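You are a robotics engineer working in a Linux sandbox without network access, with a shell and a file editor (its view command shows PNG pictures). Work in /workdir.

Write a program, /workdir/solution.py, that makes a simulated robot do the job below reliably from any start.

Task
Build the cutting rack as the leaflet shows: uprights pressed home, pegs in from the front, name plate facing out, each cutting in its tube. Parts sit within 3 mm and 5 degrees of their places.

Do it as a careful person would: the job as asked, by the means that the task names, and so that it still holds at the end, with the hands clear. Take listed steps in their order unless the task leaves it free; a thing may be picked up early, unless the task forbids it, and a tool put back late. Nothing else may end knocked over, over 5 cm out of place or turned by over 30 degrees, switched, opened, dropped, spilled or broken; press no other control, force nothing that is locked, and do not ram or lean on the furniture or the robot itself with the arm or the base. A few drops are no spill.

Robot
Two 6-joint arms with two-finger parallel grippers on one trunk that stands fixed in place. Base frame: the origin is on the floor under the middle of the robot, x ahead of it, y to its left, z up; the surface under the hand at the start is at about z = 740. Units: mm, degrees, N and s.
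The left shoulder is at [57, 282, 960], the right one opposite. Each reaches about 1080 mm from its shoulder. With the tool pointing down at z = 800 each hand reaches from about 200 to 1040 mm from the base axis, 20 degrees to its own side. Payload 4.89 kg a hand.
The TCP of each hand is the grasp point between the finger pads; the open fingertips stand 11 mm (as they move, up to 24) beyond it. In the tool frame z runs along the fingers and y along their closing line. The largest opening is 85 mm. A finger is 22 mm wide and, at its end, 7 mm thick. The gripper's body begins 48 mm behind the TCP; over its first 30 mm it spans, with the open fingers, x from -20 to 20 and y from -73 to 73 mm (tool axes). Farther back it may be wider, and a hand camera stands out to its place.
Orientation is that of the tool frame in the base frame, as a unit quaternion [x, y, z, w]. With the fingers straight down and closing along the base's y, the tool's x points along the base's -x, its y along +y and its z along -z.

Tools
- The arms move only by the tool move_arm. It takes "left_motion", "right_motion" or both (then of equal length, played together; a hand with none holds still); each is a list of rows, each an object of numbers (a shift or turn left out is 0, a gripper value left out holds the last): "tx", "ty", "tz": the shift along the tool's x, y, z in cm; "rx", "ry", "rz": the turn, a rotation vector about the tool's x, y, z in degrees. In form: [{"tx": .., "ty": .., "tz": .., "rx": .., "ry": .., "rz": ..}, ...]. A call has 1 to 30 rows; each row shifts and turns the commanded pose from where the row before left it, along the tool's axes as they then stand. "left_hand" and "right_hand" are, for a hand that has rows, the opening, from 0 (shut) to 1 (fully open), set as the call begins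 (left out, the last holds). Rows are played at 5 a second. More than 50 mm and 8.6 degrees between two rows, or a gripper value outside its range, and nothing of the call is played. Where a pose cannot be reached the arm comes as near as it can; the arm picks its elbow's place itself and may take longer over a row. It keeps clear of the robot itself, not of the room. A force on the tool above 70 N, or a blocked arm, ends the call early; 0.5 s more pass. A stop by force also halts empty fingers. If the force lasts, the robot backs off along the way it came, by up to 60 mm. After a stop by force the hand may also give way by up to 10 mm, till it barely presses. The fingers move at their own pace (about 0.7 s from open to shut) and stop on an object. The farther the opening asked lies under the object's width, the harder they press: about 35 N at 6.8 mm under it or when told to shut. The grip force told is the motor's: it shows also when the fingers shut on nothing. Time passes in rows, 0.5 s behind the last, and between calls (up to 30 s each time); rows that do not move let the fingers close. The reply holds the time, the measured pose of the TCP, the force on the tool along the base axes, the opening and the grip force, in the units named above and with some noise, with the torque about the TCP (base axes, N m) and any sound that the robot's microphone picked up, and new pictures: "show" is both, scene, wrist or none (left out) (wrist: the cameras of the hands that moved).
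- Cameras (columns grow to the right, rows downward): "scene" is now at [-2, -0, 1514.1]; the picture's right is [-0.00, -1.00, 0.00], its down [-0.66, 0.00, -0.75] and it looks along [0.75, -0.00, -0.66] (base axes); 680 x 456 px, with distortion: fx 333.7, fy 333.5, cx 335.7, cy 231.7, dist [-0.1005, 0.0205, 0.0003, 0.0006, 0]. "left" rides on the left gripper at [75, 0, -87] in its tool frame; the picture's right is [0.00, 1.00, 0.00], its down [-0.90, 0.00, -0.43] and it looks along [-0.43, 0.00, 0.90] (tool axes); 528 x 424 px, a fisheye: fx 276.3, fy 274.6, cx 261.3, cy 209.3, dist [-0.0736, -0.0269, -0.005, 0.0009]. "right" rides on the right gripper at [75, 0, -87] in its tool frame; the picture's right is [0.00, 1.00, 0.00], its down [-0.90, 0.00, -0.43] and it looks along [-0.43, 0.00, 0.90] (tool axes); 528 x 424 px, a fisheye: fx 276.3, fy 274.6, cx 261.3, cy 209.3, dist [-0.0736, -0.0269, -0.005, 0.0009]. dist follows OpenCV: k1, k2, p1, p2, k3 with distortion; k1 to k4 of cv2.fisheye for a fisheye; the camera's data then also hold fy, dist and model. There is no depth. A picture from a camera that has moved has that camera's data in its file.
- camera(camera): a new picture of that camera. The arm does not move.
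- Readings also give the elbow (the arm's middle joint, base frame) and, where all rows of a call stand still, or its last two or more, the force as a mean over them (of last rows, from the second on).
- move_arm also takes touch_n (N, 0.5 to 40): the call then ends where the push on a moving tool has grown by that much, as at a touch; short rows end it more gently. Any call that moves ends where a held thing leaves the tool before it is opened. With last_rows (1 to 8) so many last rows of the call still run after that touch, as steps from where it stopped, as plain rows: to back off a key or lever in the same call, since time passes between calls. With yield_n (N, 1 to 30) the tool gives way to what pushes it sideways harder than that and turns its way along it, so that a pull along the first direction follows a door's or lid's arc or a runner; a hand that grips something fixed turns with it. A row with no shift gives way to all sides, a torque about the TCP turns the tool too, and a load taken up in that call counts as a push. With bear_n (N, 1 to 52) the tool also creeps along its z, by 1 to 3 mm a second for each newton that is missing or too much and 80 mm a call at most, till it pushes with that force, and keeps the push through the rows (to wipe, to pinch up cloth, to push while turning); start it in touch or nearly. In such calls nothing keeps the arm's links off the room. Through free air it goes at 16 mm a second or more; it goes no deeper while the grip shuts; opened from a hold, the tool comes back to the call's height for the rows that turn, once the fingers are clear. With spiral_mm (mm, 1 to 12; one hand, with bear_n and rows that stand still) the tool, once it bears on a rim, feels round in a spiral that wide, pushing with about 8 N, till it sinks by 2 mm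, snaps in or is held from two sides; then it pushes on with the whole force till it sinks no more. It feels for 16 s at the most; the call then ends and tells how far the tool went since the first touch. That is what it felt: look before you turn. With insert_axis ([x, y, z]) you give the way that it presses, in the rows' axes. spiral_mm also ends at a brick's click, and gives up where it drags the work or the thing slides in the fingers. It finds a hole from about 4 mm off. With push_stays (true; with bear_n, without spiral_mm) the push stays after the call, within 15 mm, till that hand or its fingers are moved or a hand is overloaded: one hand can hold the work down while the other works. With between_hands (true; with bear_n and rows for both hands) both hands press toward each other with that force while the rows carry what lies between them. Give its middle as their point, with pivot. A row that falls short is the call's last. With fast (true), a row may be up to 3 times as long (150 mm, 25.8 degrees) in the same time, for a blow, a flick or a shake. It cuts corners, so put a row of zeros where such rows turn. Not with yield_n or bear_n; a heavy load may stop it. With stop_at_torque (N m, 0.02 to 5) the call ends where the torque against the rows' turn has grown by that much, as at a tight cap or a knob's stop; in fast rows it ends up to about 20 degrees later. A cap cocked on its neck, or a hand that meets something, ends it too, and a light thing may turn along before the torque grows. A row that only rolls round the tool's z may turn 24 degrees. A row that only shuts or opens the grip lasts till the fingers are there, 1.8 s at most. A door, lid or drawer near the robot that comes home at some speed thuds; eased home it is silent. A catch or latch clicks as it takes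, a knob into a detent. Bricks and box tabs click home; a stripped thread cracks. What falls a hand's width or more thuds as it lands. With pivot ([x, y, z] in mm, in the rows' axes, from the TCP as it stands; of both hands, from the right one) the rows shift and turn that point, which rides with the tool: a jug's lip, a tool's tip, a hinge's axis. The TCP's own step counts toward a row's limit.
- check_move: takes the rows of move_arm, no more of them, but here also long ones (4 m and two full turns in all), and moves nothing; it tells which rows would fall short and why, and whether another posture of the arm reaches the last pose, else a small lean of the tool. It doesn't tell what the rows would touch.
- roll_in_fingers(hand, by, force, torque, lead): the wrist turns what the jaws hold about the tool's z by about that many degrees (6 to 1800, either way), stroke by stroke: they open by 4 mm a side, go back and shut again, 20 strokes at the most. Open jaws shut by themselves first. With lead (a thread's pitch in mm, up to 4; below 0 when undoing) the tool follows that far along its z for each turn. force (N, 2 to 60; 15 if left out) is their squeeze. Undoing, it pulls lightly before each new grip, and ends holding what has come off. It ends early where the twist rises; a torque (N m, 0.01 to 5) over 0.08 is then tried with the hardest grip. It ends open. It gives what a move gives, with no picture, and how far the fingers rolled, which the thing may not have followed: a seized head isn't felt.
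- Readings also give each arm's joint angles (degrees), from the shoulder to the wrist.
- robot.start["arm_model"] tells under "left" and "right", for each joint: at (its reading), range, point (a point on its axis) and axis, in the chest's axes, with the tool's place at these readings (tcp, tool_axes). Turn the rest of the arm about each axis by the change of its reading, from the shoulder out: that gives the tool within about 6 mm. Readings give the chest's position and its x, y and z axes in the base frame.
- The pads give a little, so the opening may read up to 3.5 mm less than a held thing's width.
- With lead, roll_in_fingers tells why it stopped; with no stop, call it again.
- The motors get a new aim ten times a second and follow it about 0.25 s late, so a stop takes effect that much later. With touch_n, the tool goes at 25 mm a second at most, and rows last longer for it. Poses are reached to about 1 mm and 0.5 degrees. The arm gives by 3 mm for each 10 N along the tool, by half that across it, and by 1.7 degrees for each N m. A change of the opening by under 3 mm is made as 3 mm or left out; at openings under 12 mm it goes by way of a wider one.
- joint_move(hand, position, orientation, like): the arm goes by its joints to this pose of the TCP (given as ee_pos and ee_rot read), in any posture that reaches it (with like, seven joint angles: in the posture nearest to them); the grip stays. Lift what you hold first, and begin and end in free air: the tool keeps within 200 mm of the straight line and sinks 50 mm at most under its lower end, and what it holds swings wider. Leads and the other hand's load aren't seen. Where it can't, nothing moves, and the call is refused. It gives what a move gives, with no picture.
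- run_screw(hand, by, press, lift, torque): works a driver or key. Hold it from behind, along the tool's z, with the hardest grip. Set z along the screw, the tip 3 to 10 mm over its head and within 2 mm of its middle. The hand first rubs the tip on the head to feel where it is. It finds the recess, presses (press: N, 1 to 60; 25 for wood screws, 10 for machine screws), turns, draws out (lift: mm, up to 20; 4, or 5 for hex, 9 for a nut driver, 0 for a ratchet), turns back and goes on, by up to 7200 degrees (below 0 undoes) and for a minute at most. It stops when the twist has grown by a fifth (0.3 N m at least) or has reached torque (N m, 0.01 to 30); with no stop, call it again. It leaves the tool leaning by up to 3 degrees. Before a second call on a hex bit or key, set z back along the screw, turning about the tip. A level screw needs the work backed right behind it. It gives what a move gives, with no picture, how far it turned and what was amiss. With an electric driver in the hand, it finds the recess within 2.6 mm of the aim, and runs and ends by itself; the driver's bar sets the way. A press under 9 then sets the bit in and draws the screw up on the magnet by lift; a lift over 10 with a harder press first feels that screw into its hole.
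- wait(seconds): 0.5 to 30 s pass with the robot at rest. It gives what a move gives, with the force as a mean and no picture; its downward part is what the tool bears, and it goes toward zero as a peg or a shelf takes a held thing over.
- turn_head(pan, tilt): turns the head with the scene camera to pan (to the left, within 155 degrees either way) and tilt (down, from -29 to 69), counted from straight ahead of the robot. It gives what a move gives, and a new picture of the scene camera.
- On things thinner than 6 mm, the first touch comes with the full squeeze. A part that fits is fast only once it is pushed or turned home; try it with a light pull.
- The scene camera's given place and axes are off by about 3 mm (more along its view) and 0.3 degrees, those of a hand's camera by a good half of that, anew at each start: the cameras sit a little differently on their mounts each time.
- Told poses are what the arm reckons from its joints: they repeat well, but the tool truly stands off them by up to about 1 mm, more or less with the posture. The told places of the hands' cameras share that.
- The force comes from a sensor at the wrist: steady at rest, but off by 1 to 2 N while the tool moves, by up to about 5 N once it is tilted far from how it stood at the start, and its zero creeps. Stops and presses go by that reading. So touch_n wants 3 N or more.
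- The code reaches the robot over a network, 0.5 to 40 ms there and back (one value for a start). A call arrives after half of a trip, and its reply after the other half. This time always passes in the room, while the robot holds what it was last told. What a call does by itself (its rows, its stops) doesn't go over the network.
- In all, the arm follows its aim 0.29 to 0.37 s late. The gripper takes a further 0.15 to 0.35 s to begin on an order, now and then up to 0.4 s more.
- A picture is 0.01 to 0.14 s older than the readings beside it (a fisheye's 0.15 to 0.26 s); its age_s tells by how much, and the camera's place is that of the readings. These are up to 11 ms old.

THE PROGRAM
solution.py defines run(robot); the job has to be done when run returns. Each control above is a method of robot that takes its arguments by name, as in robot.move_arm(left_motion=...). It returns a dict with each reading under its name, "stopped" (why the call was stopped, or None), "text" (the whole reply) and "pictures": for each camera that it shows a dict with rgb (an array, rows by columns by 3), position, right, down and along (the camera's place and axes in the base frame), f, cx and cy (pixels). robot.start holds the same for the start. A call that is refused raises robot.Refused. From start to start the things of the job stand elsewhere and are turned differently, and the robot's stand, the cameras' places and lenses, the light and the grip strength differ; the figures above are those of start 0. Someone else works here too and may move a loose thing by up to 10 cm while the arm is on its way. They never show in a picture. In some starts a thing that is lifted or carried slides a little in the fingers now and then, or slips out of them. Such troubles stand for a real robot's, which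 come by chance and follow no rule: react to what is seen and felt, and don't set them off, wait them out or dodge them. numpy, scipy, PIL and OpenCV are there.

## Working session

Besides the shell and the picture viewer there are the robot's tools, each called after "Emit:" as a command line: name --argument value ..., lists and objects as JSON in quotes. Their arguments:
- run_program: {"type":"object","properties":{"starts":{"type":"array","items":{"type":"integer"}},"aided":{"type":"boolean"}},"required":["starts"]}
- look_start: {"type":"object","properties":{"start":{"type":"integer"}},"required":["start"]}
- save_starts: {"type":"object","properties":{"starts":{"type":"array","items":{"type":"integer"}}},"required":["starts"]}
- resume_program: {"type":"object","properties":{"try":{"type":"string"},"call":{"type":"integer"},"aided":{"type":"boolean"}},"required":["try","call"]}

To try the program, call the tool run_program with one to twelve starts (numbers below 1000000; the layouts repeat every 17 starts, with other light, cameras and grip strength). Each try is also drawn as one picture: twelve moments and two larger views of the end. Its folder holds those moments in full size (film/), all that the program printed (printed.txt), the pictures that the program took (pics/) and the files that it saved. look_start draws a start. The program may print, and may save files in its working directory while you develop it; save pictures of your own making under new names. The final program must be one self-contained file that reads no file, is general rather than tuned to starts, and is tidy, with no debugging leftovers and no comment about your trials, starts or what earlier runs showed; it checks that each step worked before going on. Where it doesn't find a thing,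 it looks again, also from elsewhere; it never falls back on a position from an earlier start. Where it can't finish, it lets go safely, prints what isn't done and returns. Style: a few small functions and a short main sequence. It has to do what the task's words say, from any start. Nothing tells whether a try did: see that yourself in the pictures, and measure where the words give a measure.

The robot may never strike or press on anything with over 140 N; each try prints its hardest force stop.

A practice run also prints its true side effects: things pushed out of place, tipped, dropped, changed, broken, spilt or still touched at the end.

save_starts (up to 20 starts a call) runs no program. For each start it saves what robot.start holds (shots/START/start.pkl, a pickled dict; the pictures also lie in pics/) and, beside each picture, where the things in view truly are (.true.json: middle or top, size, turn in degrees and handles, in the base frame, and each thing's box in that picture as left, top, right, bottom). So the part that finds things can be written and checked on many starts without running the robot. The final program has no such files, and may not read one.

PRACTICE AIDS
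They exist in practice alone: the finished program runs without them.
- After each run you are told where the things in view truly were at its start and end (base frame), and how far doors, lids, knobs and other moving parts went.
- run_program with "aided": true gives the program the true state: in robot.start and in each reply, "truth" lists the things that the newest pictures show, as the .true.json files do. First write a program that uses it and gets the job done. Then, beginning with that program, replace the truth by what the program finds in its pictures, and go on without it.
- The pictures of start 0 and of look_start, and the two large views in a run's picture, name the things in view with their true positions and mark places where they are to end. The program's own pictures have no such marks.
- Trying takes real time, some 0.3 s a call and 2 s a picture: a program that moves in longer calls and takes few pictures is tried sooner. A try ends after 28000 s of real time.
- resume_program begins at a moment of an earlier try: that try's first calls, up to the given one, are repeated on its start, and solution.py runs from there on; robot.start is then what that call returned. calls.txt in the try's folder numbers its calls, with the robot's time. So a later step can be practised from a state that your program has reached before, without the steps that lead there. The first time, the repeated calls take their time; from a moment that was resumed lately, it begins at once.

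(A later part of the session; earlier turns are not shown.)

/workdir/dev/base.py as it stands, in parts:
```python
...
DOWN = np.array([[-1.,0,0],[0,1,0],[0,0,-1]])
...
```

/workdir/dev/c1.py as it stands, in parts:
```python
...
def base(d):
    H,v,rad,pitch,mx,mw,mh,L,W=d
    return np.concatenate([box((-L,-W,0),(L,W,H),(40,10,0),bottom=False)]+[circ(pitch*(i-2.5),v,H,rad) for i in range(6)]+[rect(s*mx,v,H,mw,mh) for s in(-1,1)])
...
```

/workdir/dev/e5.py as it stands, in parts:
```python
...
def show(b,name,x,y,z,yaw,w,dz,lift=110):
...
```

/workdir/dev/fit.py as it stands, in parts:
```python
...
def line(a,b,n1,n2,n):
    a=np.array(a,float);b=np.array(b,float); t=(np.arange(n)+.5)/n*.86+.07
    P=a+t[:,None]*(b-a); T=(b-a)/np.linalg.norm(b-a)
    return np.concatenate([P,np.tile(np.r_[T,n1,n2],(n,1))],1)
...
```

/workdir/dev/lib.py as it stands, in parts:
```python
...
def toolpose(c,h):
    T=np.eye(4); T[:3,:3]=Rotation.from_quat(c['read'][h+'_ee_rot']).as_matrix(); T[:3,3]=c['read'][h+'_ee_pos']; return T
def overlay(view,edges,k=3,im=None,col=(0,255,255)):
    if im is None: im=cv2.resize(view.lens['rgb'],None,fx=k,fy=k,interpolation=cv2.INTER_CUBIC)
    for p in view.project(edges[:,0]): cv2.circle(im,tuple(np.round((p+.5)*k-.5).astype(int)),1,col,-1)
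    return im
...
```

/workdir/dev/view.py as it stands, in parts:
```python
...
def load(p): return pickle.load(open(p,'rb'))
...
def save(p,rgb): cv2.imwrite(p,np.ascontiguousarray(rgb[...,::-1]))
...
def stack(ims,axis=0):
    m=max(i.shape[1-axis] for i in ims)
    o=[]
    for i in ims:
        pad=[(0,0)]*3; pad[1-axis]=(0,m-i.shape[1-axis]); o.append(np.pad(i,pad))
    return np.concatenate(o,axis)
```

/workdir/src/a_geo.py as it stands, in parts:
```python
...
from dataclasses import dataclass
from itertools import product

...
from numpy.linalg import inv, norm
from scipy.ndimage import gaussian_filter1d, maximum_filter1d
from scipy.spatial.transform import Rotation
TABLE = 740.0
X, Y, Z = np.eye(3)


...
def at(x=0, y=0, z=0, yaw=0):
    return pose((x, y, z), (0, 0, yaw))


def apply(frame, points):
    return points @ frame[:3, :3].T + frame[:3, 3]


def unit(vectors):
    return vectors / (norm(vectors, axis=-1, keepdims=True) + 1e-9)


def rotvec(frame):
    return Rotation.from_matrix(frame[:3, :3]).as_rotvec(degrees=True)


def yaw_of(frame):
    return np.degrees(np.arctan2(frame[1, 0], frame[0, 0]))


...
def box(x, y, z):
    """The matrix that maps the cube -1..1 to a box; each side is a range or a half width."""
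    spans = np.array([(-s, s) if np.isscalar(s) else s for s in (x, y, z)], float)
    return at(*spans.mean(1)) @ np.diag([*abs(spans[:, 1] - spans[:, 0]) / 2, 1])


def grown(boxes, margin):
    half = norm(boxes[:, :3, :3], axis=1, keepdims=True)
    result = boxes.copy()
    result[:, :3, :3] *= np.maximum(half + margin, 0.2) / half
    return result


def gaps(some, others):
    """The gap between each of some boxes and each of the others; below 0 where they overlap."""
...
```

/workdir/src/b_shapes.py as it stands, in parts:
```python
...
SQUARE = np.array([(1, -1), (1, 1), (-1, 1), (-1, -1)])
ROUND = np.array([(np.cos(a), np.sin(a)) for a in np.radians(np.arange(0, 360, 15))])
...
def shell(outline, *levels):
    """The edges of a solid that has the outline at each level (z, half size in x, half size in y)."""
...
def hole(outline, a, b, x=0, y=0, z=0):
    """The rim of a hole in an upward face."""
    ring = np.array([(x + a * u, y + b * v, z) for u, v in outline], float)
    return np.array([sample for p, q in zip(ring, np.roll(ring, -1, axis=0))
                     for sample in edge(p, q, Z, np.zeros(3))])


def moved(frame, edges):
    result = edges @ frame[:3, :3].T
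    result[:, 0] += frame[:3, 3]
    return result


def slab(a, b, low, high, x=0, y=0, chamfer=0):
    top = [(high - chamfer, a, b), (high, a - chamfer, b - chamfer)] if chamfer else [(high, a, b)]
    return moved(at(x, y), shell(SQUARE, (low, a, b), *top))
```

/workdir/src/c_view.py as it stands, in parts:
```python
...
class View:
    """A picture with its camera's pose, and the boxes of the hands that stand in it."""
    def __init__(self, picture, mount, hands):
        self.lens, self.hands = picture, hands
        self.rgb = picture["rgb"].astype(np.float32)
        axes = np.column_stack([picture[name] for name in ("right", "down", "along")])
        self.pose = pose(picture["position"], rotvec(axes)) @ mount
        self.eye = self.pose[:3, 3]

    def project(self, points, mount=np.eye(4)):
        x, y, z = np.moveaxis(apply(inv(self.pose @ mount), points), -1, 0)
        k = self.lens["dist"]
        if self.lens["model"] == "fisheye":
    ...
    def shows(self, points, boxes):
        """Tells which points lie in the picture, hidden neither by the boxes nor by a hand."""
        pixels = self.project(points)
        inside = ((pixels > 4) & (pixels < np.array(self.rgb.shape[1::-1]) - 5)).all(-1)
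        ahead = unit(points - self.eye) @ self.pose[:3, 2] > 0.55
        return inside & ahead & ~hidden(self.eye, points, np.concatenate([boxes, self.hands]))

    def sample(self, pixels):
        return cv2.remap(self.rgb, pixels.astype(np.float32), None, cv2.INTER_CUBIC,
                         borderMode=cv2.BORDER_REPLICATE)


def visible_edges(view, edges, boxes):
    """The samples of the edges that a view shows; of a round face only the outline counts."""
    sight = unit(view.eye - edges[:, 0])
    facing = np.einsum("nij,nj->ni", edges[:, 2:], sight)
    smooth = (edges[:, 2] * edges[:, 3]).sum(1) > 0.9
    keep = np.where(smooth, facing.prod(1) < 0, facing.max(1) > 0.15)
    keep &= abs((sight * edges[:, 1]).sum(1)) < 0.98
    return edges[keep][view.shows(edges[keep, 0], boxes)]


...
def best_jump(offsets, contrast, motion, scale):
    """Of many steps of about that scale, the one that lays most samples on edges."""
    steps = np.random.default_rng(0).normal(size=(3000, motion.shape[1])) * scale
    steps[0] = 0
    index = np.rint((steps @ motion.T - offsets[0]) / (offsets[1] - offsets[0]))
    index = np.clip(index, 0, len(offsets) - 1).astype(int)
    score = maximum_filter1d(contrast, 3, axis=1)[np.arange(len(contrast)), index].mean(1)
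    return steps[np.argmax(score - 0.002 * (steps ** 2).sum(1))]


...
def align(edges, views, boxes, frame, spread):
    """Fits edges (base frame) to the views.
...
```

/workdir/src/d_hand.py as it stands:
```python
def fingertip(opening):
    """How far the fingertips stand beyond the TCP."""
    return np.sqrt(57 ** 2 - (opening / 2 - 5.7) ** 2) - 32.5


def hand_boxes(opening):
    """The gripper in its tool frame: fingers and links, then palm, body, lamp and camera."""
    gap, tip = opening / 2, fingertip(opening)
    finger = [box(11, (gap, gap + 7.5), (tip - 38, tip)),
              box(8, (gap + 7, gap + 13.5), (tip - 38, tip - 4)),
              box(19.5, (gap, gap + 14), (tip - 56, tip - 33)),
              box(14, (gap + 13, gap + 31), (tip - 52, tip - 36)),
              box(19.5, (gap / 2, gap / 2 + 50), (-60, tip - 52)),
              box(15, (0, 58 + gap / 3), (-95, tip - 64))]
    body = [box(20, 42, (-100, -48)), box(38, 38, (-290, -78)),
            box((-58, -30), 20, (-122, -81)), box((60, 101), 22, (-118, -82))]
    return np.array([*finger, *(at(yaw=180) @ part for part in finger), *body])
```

```bash
cd /workdir/src && python3 - <<'EOF'
s=open('b_shapes.py').read()
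i=s.index('def slab(')
s=s[:i]+'''def slab(a, b, low, high, x=0):
    return moved(at(x), shell(SQUARE, (low, a, b), (high, a, b)))


def grips(width, centres, yaws, depths, pitches, leans=(0,)):
    """Ways to hold a part, each (cost, width, tool pose in the part's frame).

    The pads meet the part at a centre (x, y, z, cost), that deep from their tips. Pitch turns
    the tool about its closing line; lean tilts that line.
    """
    ways = []
    for (*centre, cost), yaw, depth, pitch, lean in product(centres, yaws, depths, pitches, leans):
        tool = at(*centre, yaw) @ DOWN @ pose(rotvec=(lean, 0, 0)) @ pose(rotvec=(0, pitch, 0))
        cost += (lean / 5) ** 2 + (max(depths) - depth) / 3
        ways.append((cost, width, tool @ at(z=depth - fingertip(width))))
    return ways


'''
open('b_shapes.py','w').write(s)
s=open('a_geo.py').read()
s=s.replace('''def apply(frame''','''DOWN = pose(rotvec=(0, 180, 0))


def apply(frame''')
open('a_geo.py','w').write(s)
EOF
mv d_hand.py b_shapes2.py
cat > b_shapes3.py <<'EOF'
# ---------------------------------------------------------------- the kit
# A thing's frame has z up, x from the rack's front to its back and y along the rack.
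# Colours are log(red / green), log(blue / green) and log(green), less those of the table.

@dataclass(eq=False)
class Kind:
    name: str
    boxes: list
    edges: list
    colour: tuple = None
    grain: float = 11       # the step of the search for it
    yaws: float = 45        # how far from square it may stand
    grips: list = ()
    squeeze: float = 8      # how far under its width the fingers are told to close


DARK_WOOD, LIGHT_WOOD, GREEN_PAINT = (0.42, -0.28, -0.55), (0.31, -0.36, 0.1), (-0.23, -0.34, -0.15)
LEAVES = {"pothos": (0.02, -0.95), "inch plant": (0.46, 0.23), "coleus": (1.05, -0.16)}
PLANT_ORDER = ["pothos", "inch plant", "coleus"] * 2
TUBE_YS, UPRIGHT_YS = (130, 78, 26, -26, -78, -130), (175, -175)
ALONG_X, ALONG_Y = (90, -90), (0, 180)
PITCHES = range(-50, 51, 10)


def rail(name, window, colour):
    edges = [slab(26, 200, 0, 8), *(hole(ROUND, 13.1, 13.1, 0, y, 8) for y in TUBE_YS),
             *(hole(SQUARE, window, 13.5, 0, y, 8) for y in UPRIGHT_YS)]
    centres = [(0, y, 4, (y / 55) ** 2) for y in (0, 26, -26, 52, -52, 78, -78, 125, -125, 150, -150, 175, -175)]
    return Kind(name, [box(26, 200, (0, 8))], edges, colour,
                grips=grips(52, centres, ALONG_X, (8, 6), (0, 10, -10, 20, -20), range(-12, 13, 3)))


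BASE = Kind("base", [box(40, 200, (0, 24)), box((-39, -26), 47, (24, 32))],
            [slab(40, 200, 0, 24), *(hole(ROUND, 13.1, 13.1, 5, y, 24) for y in TUBE_YS),
             *(hole(SQUARE, 8.35, 13.35, 5, y, 24) for y in UPRIGHT_YS)], DARK_WOOD)
DARK_RAIL, GREEN_RAIL = rail("dark rail", 16.5, DARK_WOOD), rail("green rail", 8.5, GREEN_PAINT)
REST = Kind("rest", [box(32, (94, 106), (0, 12)), box(32, (-106, -94), (0, 12))], [])
HOLDER = Kind("tube holder", [box((-125, 125), 33, (0, 30))], [slab(125, 33, 0, 30)], LIGHT_WOOD)
BLOCK = Kind("cutting block", [box(90, 35, (0, 75))], [slab(90, 35, 0, 75)], LIGHT_WOOD, yaws=90)
STAND = Kind("plate stand", [box(20, 50, (0, 12)), box(6.5, 47, (12, 20))], [slab(20, 50, 0, 12)],
             LIGHT_WOOD, grain=6, yaws=90)
UPRIGHT = Kind(
    "upright",
    [box(8, 13, (-16, 0)), box(24, 13, (0, 24.7)), box(16, 13, (24.7, 70)), box(8, 13, (70, 104))],
    [shell(SQUARE, (-16, 6, 11), (-14, 8, 13), (0, 8, 13)), slab(24, 13, 0, 24.7),
     shell(SQUARE, (24.7, 16, 13), (66.6, 16, 13), (70, 14, 11)),
     shell(SQUARE, (70, 8, 13), (100, 8, 13), (104, 5.6, 10.6)),
     *(moved(pose((0, 0, 84), (0, side, 0)), hole(SQUARE, 6.6, 6.5, z=8)) for side in (90, -90))],
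    LIGHT_WOOD, grain=6,
    grips=grips(26, [(0, 0, 85, 0)], ALONG_Y, (18,), PITCHES))
PEG = Kind(
    "peg", [box((-18, 0), 10, (0, 18)), box((0, 30), 6, (0, 12))],
    [slab(9, 10, 0, 18, x=-9), moved(pose((0, 0, 6), (0, 90, 0)), shell(SQUARE, (0, 6, 6), (26.5, 6, 6), (30, 4, 4)))],
    DARK_WOOD, grain=4, yaws=180,
    grips=grips(20, [(-13.5, 0, 10, 0)], ALONG_Y, (8, 6, 4), PITCHES)
    + grips(48, [(6, 0, 6, 2)], ALONG_X, (4.5,), (0,)))
PLATE = Kind("name plate", [box(1.5, 40, (0, 30))], [slab(1.5, 40, 0, 30)],
             grips=grips(80, [(x, 0, 22, abs(x) / 4) for x in (0, -4)], ALONG_Y, (8, 6), PITCHES))
TUBE = Kind("tube", [box(12.5, 12.5, (0, 120))], [hole(ROUND, r, r, z=120.3) for r in (12.4, 10.8)],
            grips=grips(25, [(0, 0, 108, 0)], range(0, 360, 30), (13, 10, 7), range(-30, 31, 10)))
CUTTING = Kind(
    "cutting", [box(3, 3, (-66, -12)), box(9.5, 9.5, (-12, 0)), box(14, 14, (0, 12)), box(5, 18.5, (12, 61))],
    [shell(ROUND, (0, 13.9, 13.9), (11, 13.9, 13.9))], squeeze=3.5,
    grips=grips(28, [(0, 0, 6, 0)], (60, 75, 90, 105, 120, -60, -75, -90, -105, -120), (4.5, 2.5, 0.5),
                range(-25, 26, 5), range(-8, 9, 4)))


@dataclass(eq=False)
class Seat:
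    """A place on the table (no owner), on a thing or in a hand, and the straight way out of it."""
    owner: object
    place: np.ndarray
    way: tuple = (0, 0, 30)

    @property
    def frame(self):
        return np.eye(4) if self.owner is None else self.owner.pose

    @property
    def pose(self):
        return self.frame @ self.place

    @property
    def exit(self):
        return pose(self.frame[:3, :3] @ self.way)


@dataclass(eq=False)
class Thing:
    kind: Kind
    seat: Seat
    plant: str = None

    @property
    def pose(self):
        return self.seat.pose

    @pose.setter
    def pose(self, value):
        self.seat = Seat(self.seat.owner, inv(self.seat.frame) @ value, self.seat.way)

    @property
    def boxes(self):
        return self.pose @ np.array(self.kind.boxes)

    @property
    def edges(self):
        return moved(self.pose, np.concatenate(self.kind.edges))

    @property
    def root(self):
        return self.seat.owner.root if isinstance(self.seat.owner, Thing) else self


CONTENTS = {
    HOLDER: [(UPRIGHT, at(85, 0, 30), 30), *((TUBE, at(x, 0, 8), 35) for x in (-100, -45, 10))],
    BLOCK: [(CUTTING, at(x, 0, 75), 74) for x in (-60, 0, 60)],
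    STAND: [(PLATE, at(z=12), 20)],
}


EOF
python3 - <<'EOF'
s=open('/workdir/src/c_view.py').read()
s=s.replace('''        self.eye = self.pose[:3, 3]
''','''        self.eye = self.pose[:3, 3]
''')
s=s.replace('''

def visible_edges(''','''
    @cached_property
    def colours(self):
        """The picture's colours, less that of the table: the bluest third of what lies there."""
        red, green, blue = np.moveaxis(np.log(cv2.GaussianBlur(self.rgb, (0, 0), 0.7) + 8), -1, 0)
        colours = np.dstack([red - green, blue - green, green])
        points = table_grid(BENCH, 10)
        seen = pick_out(colours, self.project(points[self.shows(points, NO_BOXES)]))
        blueness = seen[:, 1] - seen[:, 0]
        return colours - np.median(seen[blueness >= np.percentile(blueness, 66)], axis=0)

    def likeness(self, colour):
        """How much each pixel looks like that colour rather than like the table, from 0 to 1."""
        hue, off = np.array(colour[:2]), self.colours - colour
        share = self.colours[..., :2] @ hue / (hue @ hue)
        aside = off[..., :2] @ unit(hue[::-1] * (1, -1))
        return np.clip(1.5 * share - 0.2, 0, 1) * np.exp(-(aside / 0.25) ** 2 - (off[..., 2] / 1.1) ** 2)


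def table_grid(area, step):
    (x0, y0), (x1, y1) = area
    return np.array([(x, y, TABLE) for x in np.arange(x0, x1, step) for y in np.arange(y0, y1, step)])


def pick_out(image, pixels):
    index = np.clip(np.rint(pixels).astype(int), 0, np.array(image.shape[1::-1]) - 1)
    return image[index[..., 1], index[..., 0]]


def sightings(kind, rest, views, boxes, area):
    """Poses on the table where the colour steps as it would at the kind's outline, best first."""
    edges = moved(rest, np.concatenate(kind.edges))
    edges = edges[abs((edges[:, 2] * edges[:, 3]).sum(1)) + abs(1 - norm(edges[:, 3], axis=1)) < 0.5]
    edges = edges[np.linspace(0, len(edges) - 1, 70).astype(int)]
    heart = (rest @ kind.boxes[len(kind.boxes) // 2 if kind is UPRIGHT else 0])[:3, 3]
    edges[:, 0, :2] -= heart[:2]
    spots = table_grid(area, kind.grain)
    images = [view.likeness(kind.colour) for view in views]
    hearts = spots + heart * Z
    alike = np.array([pick_out(image, view.project(hearts)) for view, image in zip(views, images)]) > 0.4
    for view, row in zip(views, alike):
        row[row] = view.shows(hearts[row], boxes)
    step = np.degrees(1.4 * kind.grain / norm(edges[:, 0, :2], axis=1).max())
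    yaws = np.arange(-kind.yaws, kind.yaws, step)
    scores = np.zeros((len(yaws), len(spots)))
    for i, yaw in enumerate(yaws):
        turned = moved(at(yaw=yaw), edges)
        outward = (turned[:, 2] + turned[:, 3]) * (0.4 * kind.grain + 0.5)
        for view, image, row in zip(views, images, alike):
            points = spots[row, None] + turned[:, 0]
            outline = (((view.eye - points) * turned[:, 2]).sum(2) * ((view.eye - points) * turned[:, 3]).sum(2)) < 0
            rise = pick_out(image, view.project(points - outward)) - pick_out(image, view.project(points + outward))
            scores[i, row] += (rise * outline).sum(1) / (outline.sum(1) + 1)
    while scores.max() > 0.25:
        i, j = np.unravel_index(np.argmax(scores), scores.shape)
        yield scores[i, j], at(*spots[j], yaws[i]) @ at(*-heart[:2]) @ rest
        scores[np.ix_(abs(yaws - yaws[i]) < 2.5 * step, norm(spots - spots[j], axis=1) < 2.5 * kind.grain)] = 0


def visible_edges(''')
open('/workdir/src/c_view.py','w').write(s)
s=open('/workdir/src/a_geo.py').read()
s=s.replace('from itertools import product','from functools import cached_property\nfrom itertools import islice, product')
s=s.replace('''X, Y, Z = np.eye(3)
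''','''BENCH = np.array([(540, -650), (1120, 650)])
X, Y, Z = np.eye(3)
NO_BOXES = np.zeros((0, 4, 4))
''')
open('/workdir/src/a_geo.py','w').write(s)
EOF
cat > d_bench.py <<'EOF'
# ---------------------------------------------------------------- what stands where

TABLE_BOX = box((400, 1300), 900, (TABLE - 40, TABLE))
IN_SEAT = (0.7, 0.7, 0.5, 1, 1, 1)
GOOD_FIT = 0.5


def on_table(kind, reach):
    """The spread of a thing that stands on the table and may be about `reach` off."""
    radius = max(norm(part[:2, :3].sum(1)) for part in kind.boxes)
    return reach, reach, 0, 0, 0, np.degrees(reach / radius)


class Bench:
    """The things on the table, as last measured."""

    def __init__(self):
        self.things = []

    def all(self, kind):
        return [thing for thing in self.things if thing.kind is kind]

    def family(self, thing):
        return [thing] + [t for child in self.things if child.seat.owner is thing for t in self.family(child)]

    def boxes(self, without=()):
        return np.concatenate([NO_BOXES, *(t.boxes for t in self.things if t not in without)])

    def add(self, kind, place):
        thing = Thing(kind, Seat(None, place))
        self.things += [thing, *(Thing(part, Seat(thing, seat, (0, 0, rise)))
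                                 for part, seat, rise in CONTENTS.get(kind, ()))]
        return thing

    def fit(self, thing, views, spread, frame=None):
        """Moves a thing, with what it carries, onto its edges in the views; tells how well they fit."""
        edges = np.concatenate([t.edges for t in self.family(thing)])
        frame = at(*thing.pose[:3, 3]) if frame is None else frame
        motion, _, support = align(edges, views, grown(self.boxes(), -1.5), frame, spread)
        if support > GOOD_FIT:
            thing.pose = motion @ thing.pose
        return support

    def search(self, thing, views, area=BENCH):
        """Looks for a thing anywhere in an area of the table; tells whether it is found."""
        kind, before, others = thing.kind, thing.seat, self.boxes(without=self.family(thing))
        rest = at(z=12 if kind in (DARK_RAIL, GREEN_RAIL) else 0)
        best = 0, before
        for score, place in islice(sightings(kind, rest, views, others, area), 4):
            thing.seat = Seat(None, place)
            support = min(self.fit(thing, views, on_table(kind, reach)) for reach in (0.5 * kind.grain, 1))
            if support > GOOD_FIT and gaps(thing.boxes, np.array([TABLE_BOX, *others])).min() > -4:
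                best = max(best, (support + 0.1 * score, thing.seat), key=lambda entry: entry[0])
        thing.seat = best[1]
        return best[1] is not before


EOF
cat > ../dev/t1.py <<'EOF'
from lib import *
import time
def views_of(s):
    r=f'/workdir/runs/006_start{s}/'; out=[];tr=[]
    for n in ('scene','left_side','right_side','left_cal0','right_cal0'):
        c=load(r+n+'.pkl'); h=n.split('_')[0]; tr+=c['truth']
        out.append(View(c,np.eye(4),(toolpose(c,h)@hand_boxes(85)[:-1]) if n!='scene' else NO_BOXES))
    return out,tr
ims=[]
for s in map(int,sys.argv[1:]):
    W,tr=views_of(s); b=Bench(); t0=time.time(); msg=''
    for k in (GREEN_RAIL,BASE,DARK_RAIL,HOLDER,HOLDER,BLOCK,BLOCK,STAND,PEG,PEG):
        t=b.add(k,at(0,0,0)); ok=b.search(t,W[:3]); sup=b.fit(t,W[1:3],on_table(k,1))
        msg+=f' {k.name[:5]} {t.pose[0,3]:.0f},{t.pose[1,3]:.0f},{yaw_of(t.pose):.0f} {sup:.2f}|'
    print(s,round(time.time()-t0,1),msg)
    E=np.concatenate([t.edges for t in b.things])
    ims.append(stack([overlay(v,visible_edges(v,E,grown(b.boxes(),-1.5)),1.3 if 0 else 2)[::-1,::-1][200:800] for v in W[1:3]],1))
save('/workdir/tmp/a.png',stack(ims[:3]))
EOF
cd /workdir && python3 dev/t1.py 0 1 2 3 4 5 6 7 8
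```

```text
0 18.0  green 985,46,-0 0.67| base 845,55,-2 0.70| dark  720,54,-2 0.71| tube  850,316,0 0.84| tube  845,-217,-4 0.91| cutti 955,452,5 0.89| cutti 875,-345,-20 0.46| plate 727,-375,-7 0.67| peg 812,459,27 0.92| peg 778,389,-18 0.90|
1 16.3  green 979,15,-4 0.70| base 812,61,-5 0.71| dark  707,61,0 0.76| tube  754,316,1 0.84| tube  766,-215,-4 0.90| cutti 890,442,20 0.89| cutti 810,-356,20 0.92| plate 672,-324,-5 0.57| peg 661,382,5 0.47| peg 747,397,132 0.86|
2 21.4  green 992,-19,2 0.85| base 857,-45,7 0.66| dark  728,11,-5 0.93| tube  808,264,0 0.88| tube  0,0,0 0.00| cutti 919,359,-2 0.87| cutti 869,-412,7 0.90| plate 699,-397,5 0.91| peg 800,462,29 0.86| peg 693,353,-25 0.79|
3 13.4  green 927,-7,-6 0.96| base 768,8,-3 0.93| dark  658,9,1 0.95| tube  715,-257,4 0.89| tube  779,265,-1 0.83| cutti 787,396,-28 0.90| cutti 876,-386,-21 0.95| plate 700,-432,-6 0.75| peg 596,419,15 0.69| peg 602,326,-17 0.72|
4 18.0  green 882,106,0 0.92| base 779,84,0 0.79| dark  655,88,-1 0.75| tube  729,360,2 0.92| tube  721,-167,-1 0.90| cutti 776,513,19 0.90| cutti 779,-300,32 0.17| plate 621,-282,19 0.63| peg 626,447,2 0.42| peg 603,499,53 0.84|
5 23.4  green 0,0,0 0.00| base 771,163,-2 0.64| dark  672,150,-1 0.79| tube  718,-111,4 0.78| tube  714,417,1 0.70| cutti 850,-211,-0 0.90| cutti 770,525,-12 0.35| plate 650,-253,-14 0.81| peg 616,489,-1 0.96| peg 0,0,0 0.00|
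6 18.5  green 993,88,1 0.67| base 877,92,-1 0.62| dark  739,100,-8 0.60| tube  832,-166,0 0.88| tube  896,375,-3 0.82| cutti 927,498,-21 0.88| cutti 855,-269,-13 0.86| plate 704,-286,-7 0.90| peg 739,539,-9 0.94| peg 691,425,-28 0.78|
7 19.4  green 917,138,-10 0.75| base 788,143,-2 0.76| dark  680,142,0 0.75| tube  788,419,2 0.87| tube  774,-122,0 0.89| cutti 796,-249,1 0.94| cutti 853,541,-24 0.73| plate 652,-250,-15 0.74| peg 680,583,165 0.93| peg 687,512,-5 1.00|
8 17.7  green 971,-13,5 0.56| base 866,-17,-2 0.54| dark  714,2,4 0.54| tube  831,-267,0 0.58| tube  855,260,-3 0.64| cutti 937,-367,-11 0.77| cutti 887,395,34 0.69| plate 751,-445,19 0.40| peg 690,348,-20 0.88| peg 722,451,-23 0.72|
```

```bash
cd /workdir && python3 - <<'EOF'
s=open('/workdir/src/c_view.py').read()
s=s.replace('''        self.pose = pose(picture["position"], rotvec(axes)) @ mount
        self.eye = self.pose[:3, 3]
''','''        self.pose = pose(picture["position"], rotvec(axes)) @ mount

    @property
    def eye(self):
        return self.pose[:3, 3]
''')
open('/workdir/src/c_view.py','w').write(s)
EOF
cat > dev/t1.py <<'EOF'
from lib import *
import time
def vw(s,n):
    c=load(f'/workdir/runs/006_start{s}/'+n+'.pkl'); h=n.split('_')[0]
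    return View(c,np.eye(4),(toolpose(c,h)@hand_boxes(85)[:-1]) if n!='scene' else NO_BOXES)
ims=[]
for s in map(int,sys.argv[1:]):
    b=Bench(); t0=time.time(); sc=vw(s,'scene'); base=b.add(BASE,at()); b.search(base,[sc]); msg=f'scene base {base.pose[:2,3]} {yaw_of(base.pose):.1f}\n'
    W=[]
    for h in('left','right'):
        C=[vw(s,h+'_'+n) for n in('side','cal0','cal1','cal2','cal3')]
        s0=b.fit(base,C[1:2],on_table(BASE,6)); M=np.eye(4)
        for k in (1,.3):
            mo,m,sup=align(base.edges,C[1:],grown(b.boxes(),-1.5),base.pose,np.array((2,2,0,0,0,.4,1.5,1.5,1.5,.3,.3,.3))*k)
            base.pose=mo@base.pose; M=M@m
            for v in C: v.pose=v.pose@m
        msg+=f'  {h} {s0:.2f} {sup:.2f} {M[:3,3]} {rotvec(M)} base {base.pose[:2,3]} {yaw_of(base.pose):.2f}\n'; W+=C[:2]
    for k in (GREEN_RAIL,DARK_RAIL,HOLDER,HOLDER,BLOCK,BLOCK,STAND,PEG,PEG):
        t=b.add(k,at(0,0,0)); ok=b.search(t,W); sup=b.fit(t,W,on_table(k,1))
        msg+=f' {k.name[:5]} {t.pose[0,3]:.0f},{t.pose[1,3]:.0f},{yaw_of(t.pose):.0f} {sup:.2f}|'
    print(s,round(time.time()-t0,1),msg)
    E=np.concatenate([t.edges for t in b.things])
    ims.append(stack([overlay(v,visible_edges(v,E,grown(b.boxes(),-1.5)),2)[::-1,::-1][200:800] for v in W[::2]],1))
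    pickle.dump([(t.kind.name,t.pose) for t in b.things if t.seat.owner is None],open(f'/workdir/tmp/lay{s}.pkl','wb'))
save(f'/workdir/tmp/a{sys.argv[1]}.png',stack(ims[:3]))
EOF
export OMP_NUM_THREADS=1 OPENBLAS_NUM_THREADS=1; (python3 dev/t1.py 4 5 8 0 1 > tmp/o1 &  python3 dev/t1.py 2 3 6 7 > tmp/o2; wait); cat tmp/o1 tmp/o2
```

```text
4 17.2 scene base [794.08  89.07] -0.3
  left 0.95 0.92 [ 0.01 -0.15 -0.31] [-0.12  0.   -0.14] base [779.9   85.28] 0.00
  right 0.99 0.94 [ 0.5  -1.79  0.54] [-0.21  0.04  0.27] base [779.59  85.19] -0.06
 green 883,107,0 0.93| dark  656,90,-1 0.94| tube  720,-166,-1 0.89| tube  729,360,2 0.86| cutti 766,-302,32 0.94| cutti 776,513,20 0.86| plate 610,-284,19 0.84| peg 603,499,53 0.74| peg 621,439,167 0.61|
5 19.9 scene base [782.11 160.56] -2.6
  left 0.54 0.93 [-0.54  0.82 -4.56] [-0.12  0.15 -0.1 ] base [770.97 161.49] -2.42
  right 0.91 0.94 [ 0.79 -2.32  1.16] [-0.11  0.02  0.06] base [771.   162.51] -2.66
 green 880,149,-0 0.89| dark  672,150,-1 0.84| tube  715,416,1 0.88| tube  716,-111,4 0.80| cutti 760,527,-12 0.89| cutti 847,-210,-1 0.82| plate 649,-251,-15 0.86| peg 616,488,-1 0.87| peg 592,556,23 0.85|
8 15.8 scene base [872.01 -14.34] -2.0
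  left 0.46 0.85 [ 1.48  3.2  -2.32] [-0.28 -0.02 -0.15] base [865.32 -13.94] -2.07
  right 0.58 0.94 [ 0.17 -0.02 -4.07] [-0.07  0.08  0.07] base [865.88 -14.24] -2.25
 green 968,43,5 0.64| dark  715,2,3 0.90| tube  830,-265,-0 0.82| tube  0,0,0 0.00| cutti 937,-367,-11 0.82| cutti 891,397,35 0.78| plate 745,-428,21 0.79| peg 693,348,-20 0.72| peg 0,0,0 0.00|
0 19.6 scene base [844.69  61.65] -2.6
  left 0.83 0.94 [-1.09  1.03 -1.69] [-0.15  0.24 -0.06] base [846.15  56.18] -2.52
  right 0.89 0.94 [ 2.22 -0.03 -1.55] [-0.2  -0.02  0.03] base [846.56  56.39] -2.72
 green 988,98,0 0.64| dark  720,54,-3 0.92| tube  845,-215,-4 0.88| tube  0,0,0 0.00| cutti 875,-346,-17 0.93| cutti 956,452,6 0.89| plate 727,-380,-6 0.78| peg 814,460,29 0.83| peg 779,389,-17 0.80|
1 15.7 scene base [823.    63.72] -5.2
  left 0.79 0.91 [ 0.37  0.29 -2.1 ] [-0.05  0.08 -0.05] base [811.12  62.57] -4.98
  right 0.98 0.95 [ 1.18 -1.9  -1.46] [-0.04 -0.06  0.11] base [811.8   61.69] -5.25
 green 978,16,-4 0.93| dark  706,62,-0 0.91| tube  764,-214,-5 0.92| tube  754,316,1 0.85| cutti 807,-355,20 0.95| cutti 890,443,20 0.83| plate 668,-324,-1 0.79| peg 649,380,4 0.79| peg 746,398,131 0.71|
2 17.3 scene base [853.96   9.75] 6.9
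  left 0.99 0.94 [-0.27 -2.11 -0.85] [-0.31  0.04 -0.19] base [851.39   6.75] 6.93
  right 0.91 0.90 [-0.51 -0.32  1.  ] [-0.03  0.1   0.17] base [852.01   6.85] 6.65
 green 992,-19,2 0.88| dark  728,11,-4 0.89| tube  807,263,0 0.88| tube  816,-272,-2 0.87| cutti 868,-412,7 0.88| cutti 918,359,-2 0.86| plate 0,0,0 0.00| peg 799,462,29 0.87| peg 716,-418,-87 0.53|
3 14.7 scene base [773.64  13.69] -2.3
  left 0.78 0.90 [-0.06  1.6  -2.27] [-0.14  0.2   0.06] base [770.14   9.15] -2.86
  right 0.93 0.94 [ 0.47 -0.67  0.08] [-0.33  0.07  0.09] base [770.33   9.35] -2.78
 green 930,-7,-6 0.95| dark  659,10,1 0.96| tube  716,-257,4 0.91| tube  781,266,-1 0.89| cutti 789,397,-28 0.92| cutti 877,-385,-21 0.93| plate 701,-432,-6 0.89| peg 610,322,151 0.91| peg 598,417,17 0.89|
6 18.8 scene base [878.53  90.53] -1.0
  left 0.81 0.94 [-0.12  0.85 -1.47] [-0.18  0.13 -0.31] base [875.44  96.18] -0.62
  right 0.82 0.95 [ 0.49 -1.06 -2.63] [ 0.06  0.15 -0.01] base [875.36  95.77] -0.71
 green 991,144,1 0.73| dark  739,102,-9 0.95| tube  830,-164,-0 0.93| tube  0,0,0 0.00| cutti 852,-267,-13 0.93| cutti 928,499,-21 0.89| plate 0,0,0 0.00| peg 739,539,-9 0.90| peg 692,424,-26 0.80|
7 19.2 scene base [785.47 143.73] -2.5
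  left 0.78 0.92 [ 1.71  0.08 -2.28] [-0.18  0.07 -0.04] base [788.65 146.09] -2.20
  right 0.92 0.93 [ 2.43  0.01 -1.08] [-0.07  0.11  0.  ] base [788.8  145.81] -2.37
 green 909,90,-10 0.68| dark  680,143,0 0.94| tube  788,421,2 0.88| tube  718,-119,0 0.56| cutti 795,-246,1 0.92| cutti 855,544,-24 0.87| plate 652,-247,-15 0.78| peg 680,586,165 0.78| peg 0,0,0 0.00|
```

```bash
cd /workdir/src && python3 - <<'EOF'
s=open('c_view.py').read()
i=s.index('    @cached_property'); j=s.index('def visible_edges(')
s=s[:i]+'''    @cached_property
    def plan(self):
        """The picture's colours laid out on the table's plane, less the table's; NaN where unseen."""
        points = table_grid(PLAN, PLAN_STEP)
        red, green, blue = np.moveaxis(np.log(self.sample(self.project(points)).clip(0) + 8), -1, 0)
        colours = np.dstack([red - green, blue - green, green])
        colours[~self.shows(points, NO_BOXES)] = np.nan
        inner = ((points[..., :2] > BENCH[0]) & (points[..., :2] < BENCH[1])).all(-1)
        blueness = np.where(inner, colours[..., 1] - colours[..., 0], np.nan)
        return colours - np.median(colours[blueness >= np.nanpercentile(blueness, 66)], axis=0)

    def cells(self, points):
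        """The row and column in the plan where points show."""
        sight = points - self.eye
        ground = self.eye[:2] + sight[..., :2] * (TABLE - self.eye[2]) / sight[..., 2:]
        return np.rint((ground - PLAN[0]) / PLAN_STEP).astype(np.int32)

    def likeness(self, colour, boxes):
        """How much the plan looks like that colour, from 0 to 1; NaN where the boxes cover it."""
        hue, off = np.array(colour[:2]), self.plan - colour
        share = self.plan[..., :2] @ hue / (hue @ hue)
        aside = off[..., :2] @ unit(hue[::-1] * (1, -1))
        image = np.clip(1.5 * share - 0.2, 0, 1) * np.exp(-(aside / 0.25) ** 2 - (off[..., 2] / 1.1) ** 2)
        for part in boxes:
            cv2.fillConvexPoly(image, cv2.convexHull(self.cells(apply(part, CUBE))[:, ::-1].copy()), np.nan)
        return image


def table_grid(area, step):
    return np.dstack(np.broadcast_arrays(*np.ix_(*(np.arange(*span, step) for span in area.T)), TABLE))


def pick_out(image, cells):
    return image[tuple(np.moveaxis(cells.clip(0, np.array(image.shape) - 1), -1, 0))]


def sightings(kind, rest, views, boxes, area):
    """Poses on the table where the colour steps as it would at the kind's outline, best first."""
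    edges = moved(rest, np.concatenate(kind.edges))
    edges = edges[norm(edges[:, 2] + edges[:, 3], axis=1) > 1.1]
    edges = edges[np.linspace(0, len(edges) - 1, 80).astype(int)]
    middle = edges[:, 0].mean(0)
    edges[:, 0] -= middle
    images = [view.likeness(kind.colour, boxes) for view in views]
    spots = table_grid(area, kind.grain).reshape(-1, 3) + middle * Z
    spots = spots[np.any([pick_out(maximum_filter(image > 0.5, kind.grain), view.cells(spots))
                          for view, image in zip(views, images)], axis=0)]
    step = np.degrees(1.4 * kind.grain / norm(edges[:, 0, :2], axis=1).max())
    yaws = np.arange(-kind.yaws, kind.yaws, step)
    total, count = np.zeros((2, len(yaws), len(spots)))
    for (i, yaw), (view, image) in product(enumerate(yaws), zip(views, images)):
        points, _, face_a, face_b = moved(at(yaw=yaw), edges).swapaxes(0, 1)
        outward = (face_a + face_b) * (0.4 * kind.grain + 0.5)
        points = spots[:, None] + points
        rise = pick_out(image, view.cells(points - outward)) - pick_out(image, view.cells(points + outward))
        rise[((view.eye - points) * face_a).sum(2) * ((view.eye - points) * face_b).sum(2) > 0] = np.nan
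        total[i] += np.nansum(rise, axis=1)
        count[i] += np.isfinite(rise).sum(1)
    scores = total / (count + 10)
    while scores.max(initial=0) > 0.2:
        i, j = np.unravel_index(np.argmax(scores), scores.shape)
        yield scores[i, j], at(*spots[j], yaws[i]) @ at(*-middle) @ rest
        scores[np.ix_(abs(yaws - yaws[i]) < 2.5 * step, norm(spots - spots[j], axis=1) < 2.5 * kind.grain)] = 0


'''+s[j:]
open('c_view.py','w').write(s)
s=open('a_geo.py').read()
s=s.replace('X, Y, Z = np.eye(3)\n','PLAN, PLAN_STEP = BENCH + [(-90, -120), (90, 120)], 2.5\nX, Y, Z = np.eye(3)\nCUBE = np.array(list(product((-1, 1), repeat=3)))\n')
s=s.replace('gaussian_filter1d, maximum_filter1d','gaussian_filter1d, maximum_filter').replace('maximum_filter1d','maximum_filter')
open('a_geo.py','w').write(s)
s=open('c_view.py').read().replace('maximum_filter1d(contrast, 3, axis=1)','maximum_filter(contrast, (1, 3))')
open('c_view.py','w').write(s)
s=open('d_bench.py').read()
s=s.replace('self.fit(thing, views, on_table(kind, reach))','self.fit(thing, close, on_table(kind, reach))').replace("        best = 0, before\n","        close = [view for view in views if len(view.hands)] or views\n        best = 0, before\n")
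open('d_bench.py','w').write(s)
EOF
cd /workdir; sed -i 's/ok=b.search(t,W);/ok=b.search(t,[sc]+W);/' dev/t1.py
export OMP_NUM_THREADS=1 OPENBLAS_NUM_THREADS=1; (python3 dev/t1.py 4 5 8 0 1 > tmp/o1 &  python3 dev/t1.py 2 3 6 7 > tmp/o2; wait); cat tmp/o1 tmp/o2 | grep -v '^  '
```

```text
4 59.9 scene base [794.01  89.02] -0.2
 green 883,107,0 0.93| dark  656,90,-1 0.94| tube  720,-166,-1 0.89| tube  729,360,2 0.86| cutti 766,-302,32 0.94| cutti 776,513,20 0.85| plate 610,-284,19 0.84| peg 603,499,53 0.76| peg 612,441,-1 0.76|
5 75.7 scene base [782.1  160.55] -2.6
 green 880,149,-0 0.89| dark  672,150,-1 0.84| tube  715,416,1 0.88| tube  716,-111,4 0.80| cutti 760,527,-12 0.90| cutti 847,-210,-1 0.82| plate 649,-251,-15 0.86| peg 616,488,-1 0.87| peg 592,556,23 0.85|
8 48.2 scene base [871.95 -14.36] -2.1
 green 972,-9,5 0.84| dark  715,2,3 0.90| tube  830,-265,-0 0.82| tube  859,261,-3 0.79| cutti 937,-367,-11 0.82| cutti 891,397,35 0.79| plate 744,-428,20 0.77| peg 725,453,-23 0.75| peg 693,348,-20 0.72|
0 58.4 scene base [844.67  61.61] -2.6
 green 988,46,-0 0.89| dark  723,106,-3 0.71| tube  845,-215,-4 0.88| tube  0,0,0 0.00| cutti 875,-346,-17 0.93| cutti 956,453,6 0.89| plate 727,-380,-6 0.78| peg 814,460,28 0.83| peg 777,390,-17 0.72|
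1 52.2 scene base [823.09  63.7 ] -5.1
 green 978,16,-4 0.93| dark  706,62,-0 0.91| tube  764,-214,-5 0.92| tube  754,316,1 0.85| cutti 807,-355,20 0.95| cutti 890,443,20 0.83| plate 668,-324,-1 0.80| peg 649,381,4 0.77| peg 746,398,131 0.71|
2 50.3 scene base [853.96   9.7 ] 6.8
 green 992,-19,2 0.88| dark  728,11,-4 0.89| tube  807,263,0 0.88| tube  816,-272,-2 0.87| cutti 868,-412,7 0.88| cutti 918,359,-2 0.86| plate 700,-396,5 0.77| peg 799,462,30 0.88| peg 692,352,-25 0.83|
3 40.3 scene base [773.62  13.68] -2.3
 green 930,-7,-6 0.95| dark  659,10,1 0.96| tube  716,-257,4 0.91| tube  781,266,-1 0.89| cutti 877,-385,-21 0.94| cutti 789,397,-28 0.92| plate 701,-432,-6 0.89| peg 610,322,150 0.91| peg 598,417,17 0.89|
6 54.1 scene base [878.54  90.7 ] -1.0
 green 991,92,1 0.98| dark  739,102,-9 0.95| tube  830,-164,-0 0.93| tube  898,376,-3 0.93| cutti 852,-267,-13 0.93| cutti 928,499,-21 0.91| plate 701,-285,-7 0.94| peg 739,539,-9 0.90| peg 692,424,-27 0.79|
7 52.9 scene base [785.49 143.72] -2.5
 green 919,141,-10 0.91| dark  680,143,0 0.94| tube  774,-119,0 0.91| tube  788,421,2 0.88| cutti 795,-246,1 0.93| cutti 855,544,-24 0.87| plate 652,-247,-15 0.78| peg 687,514,-4 0.86| peg 680,586,165 0.79|
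```

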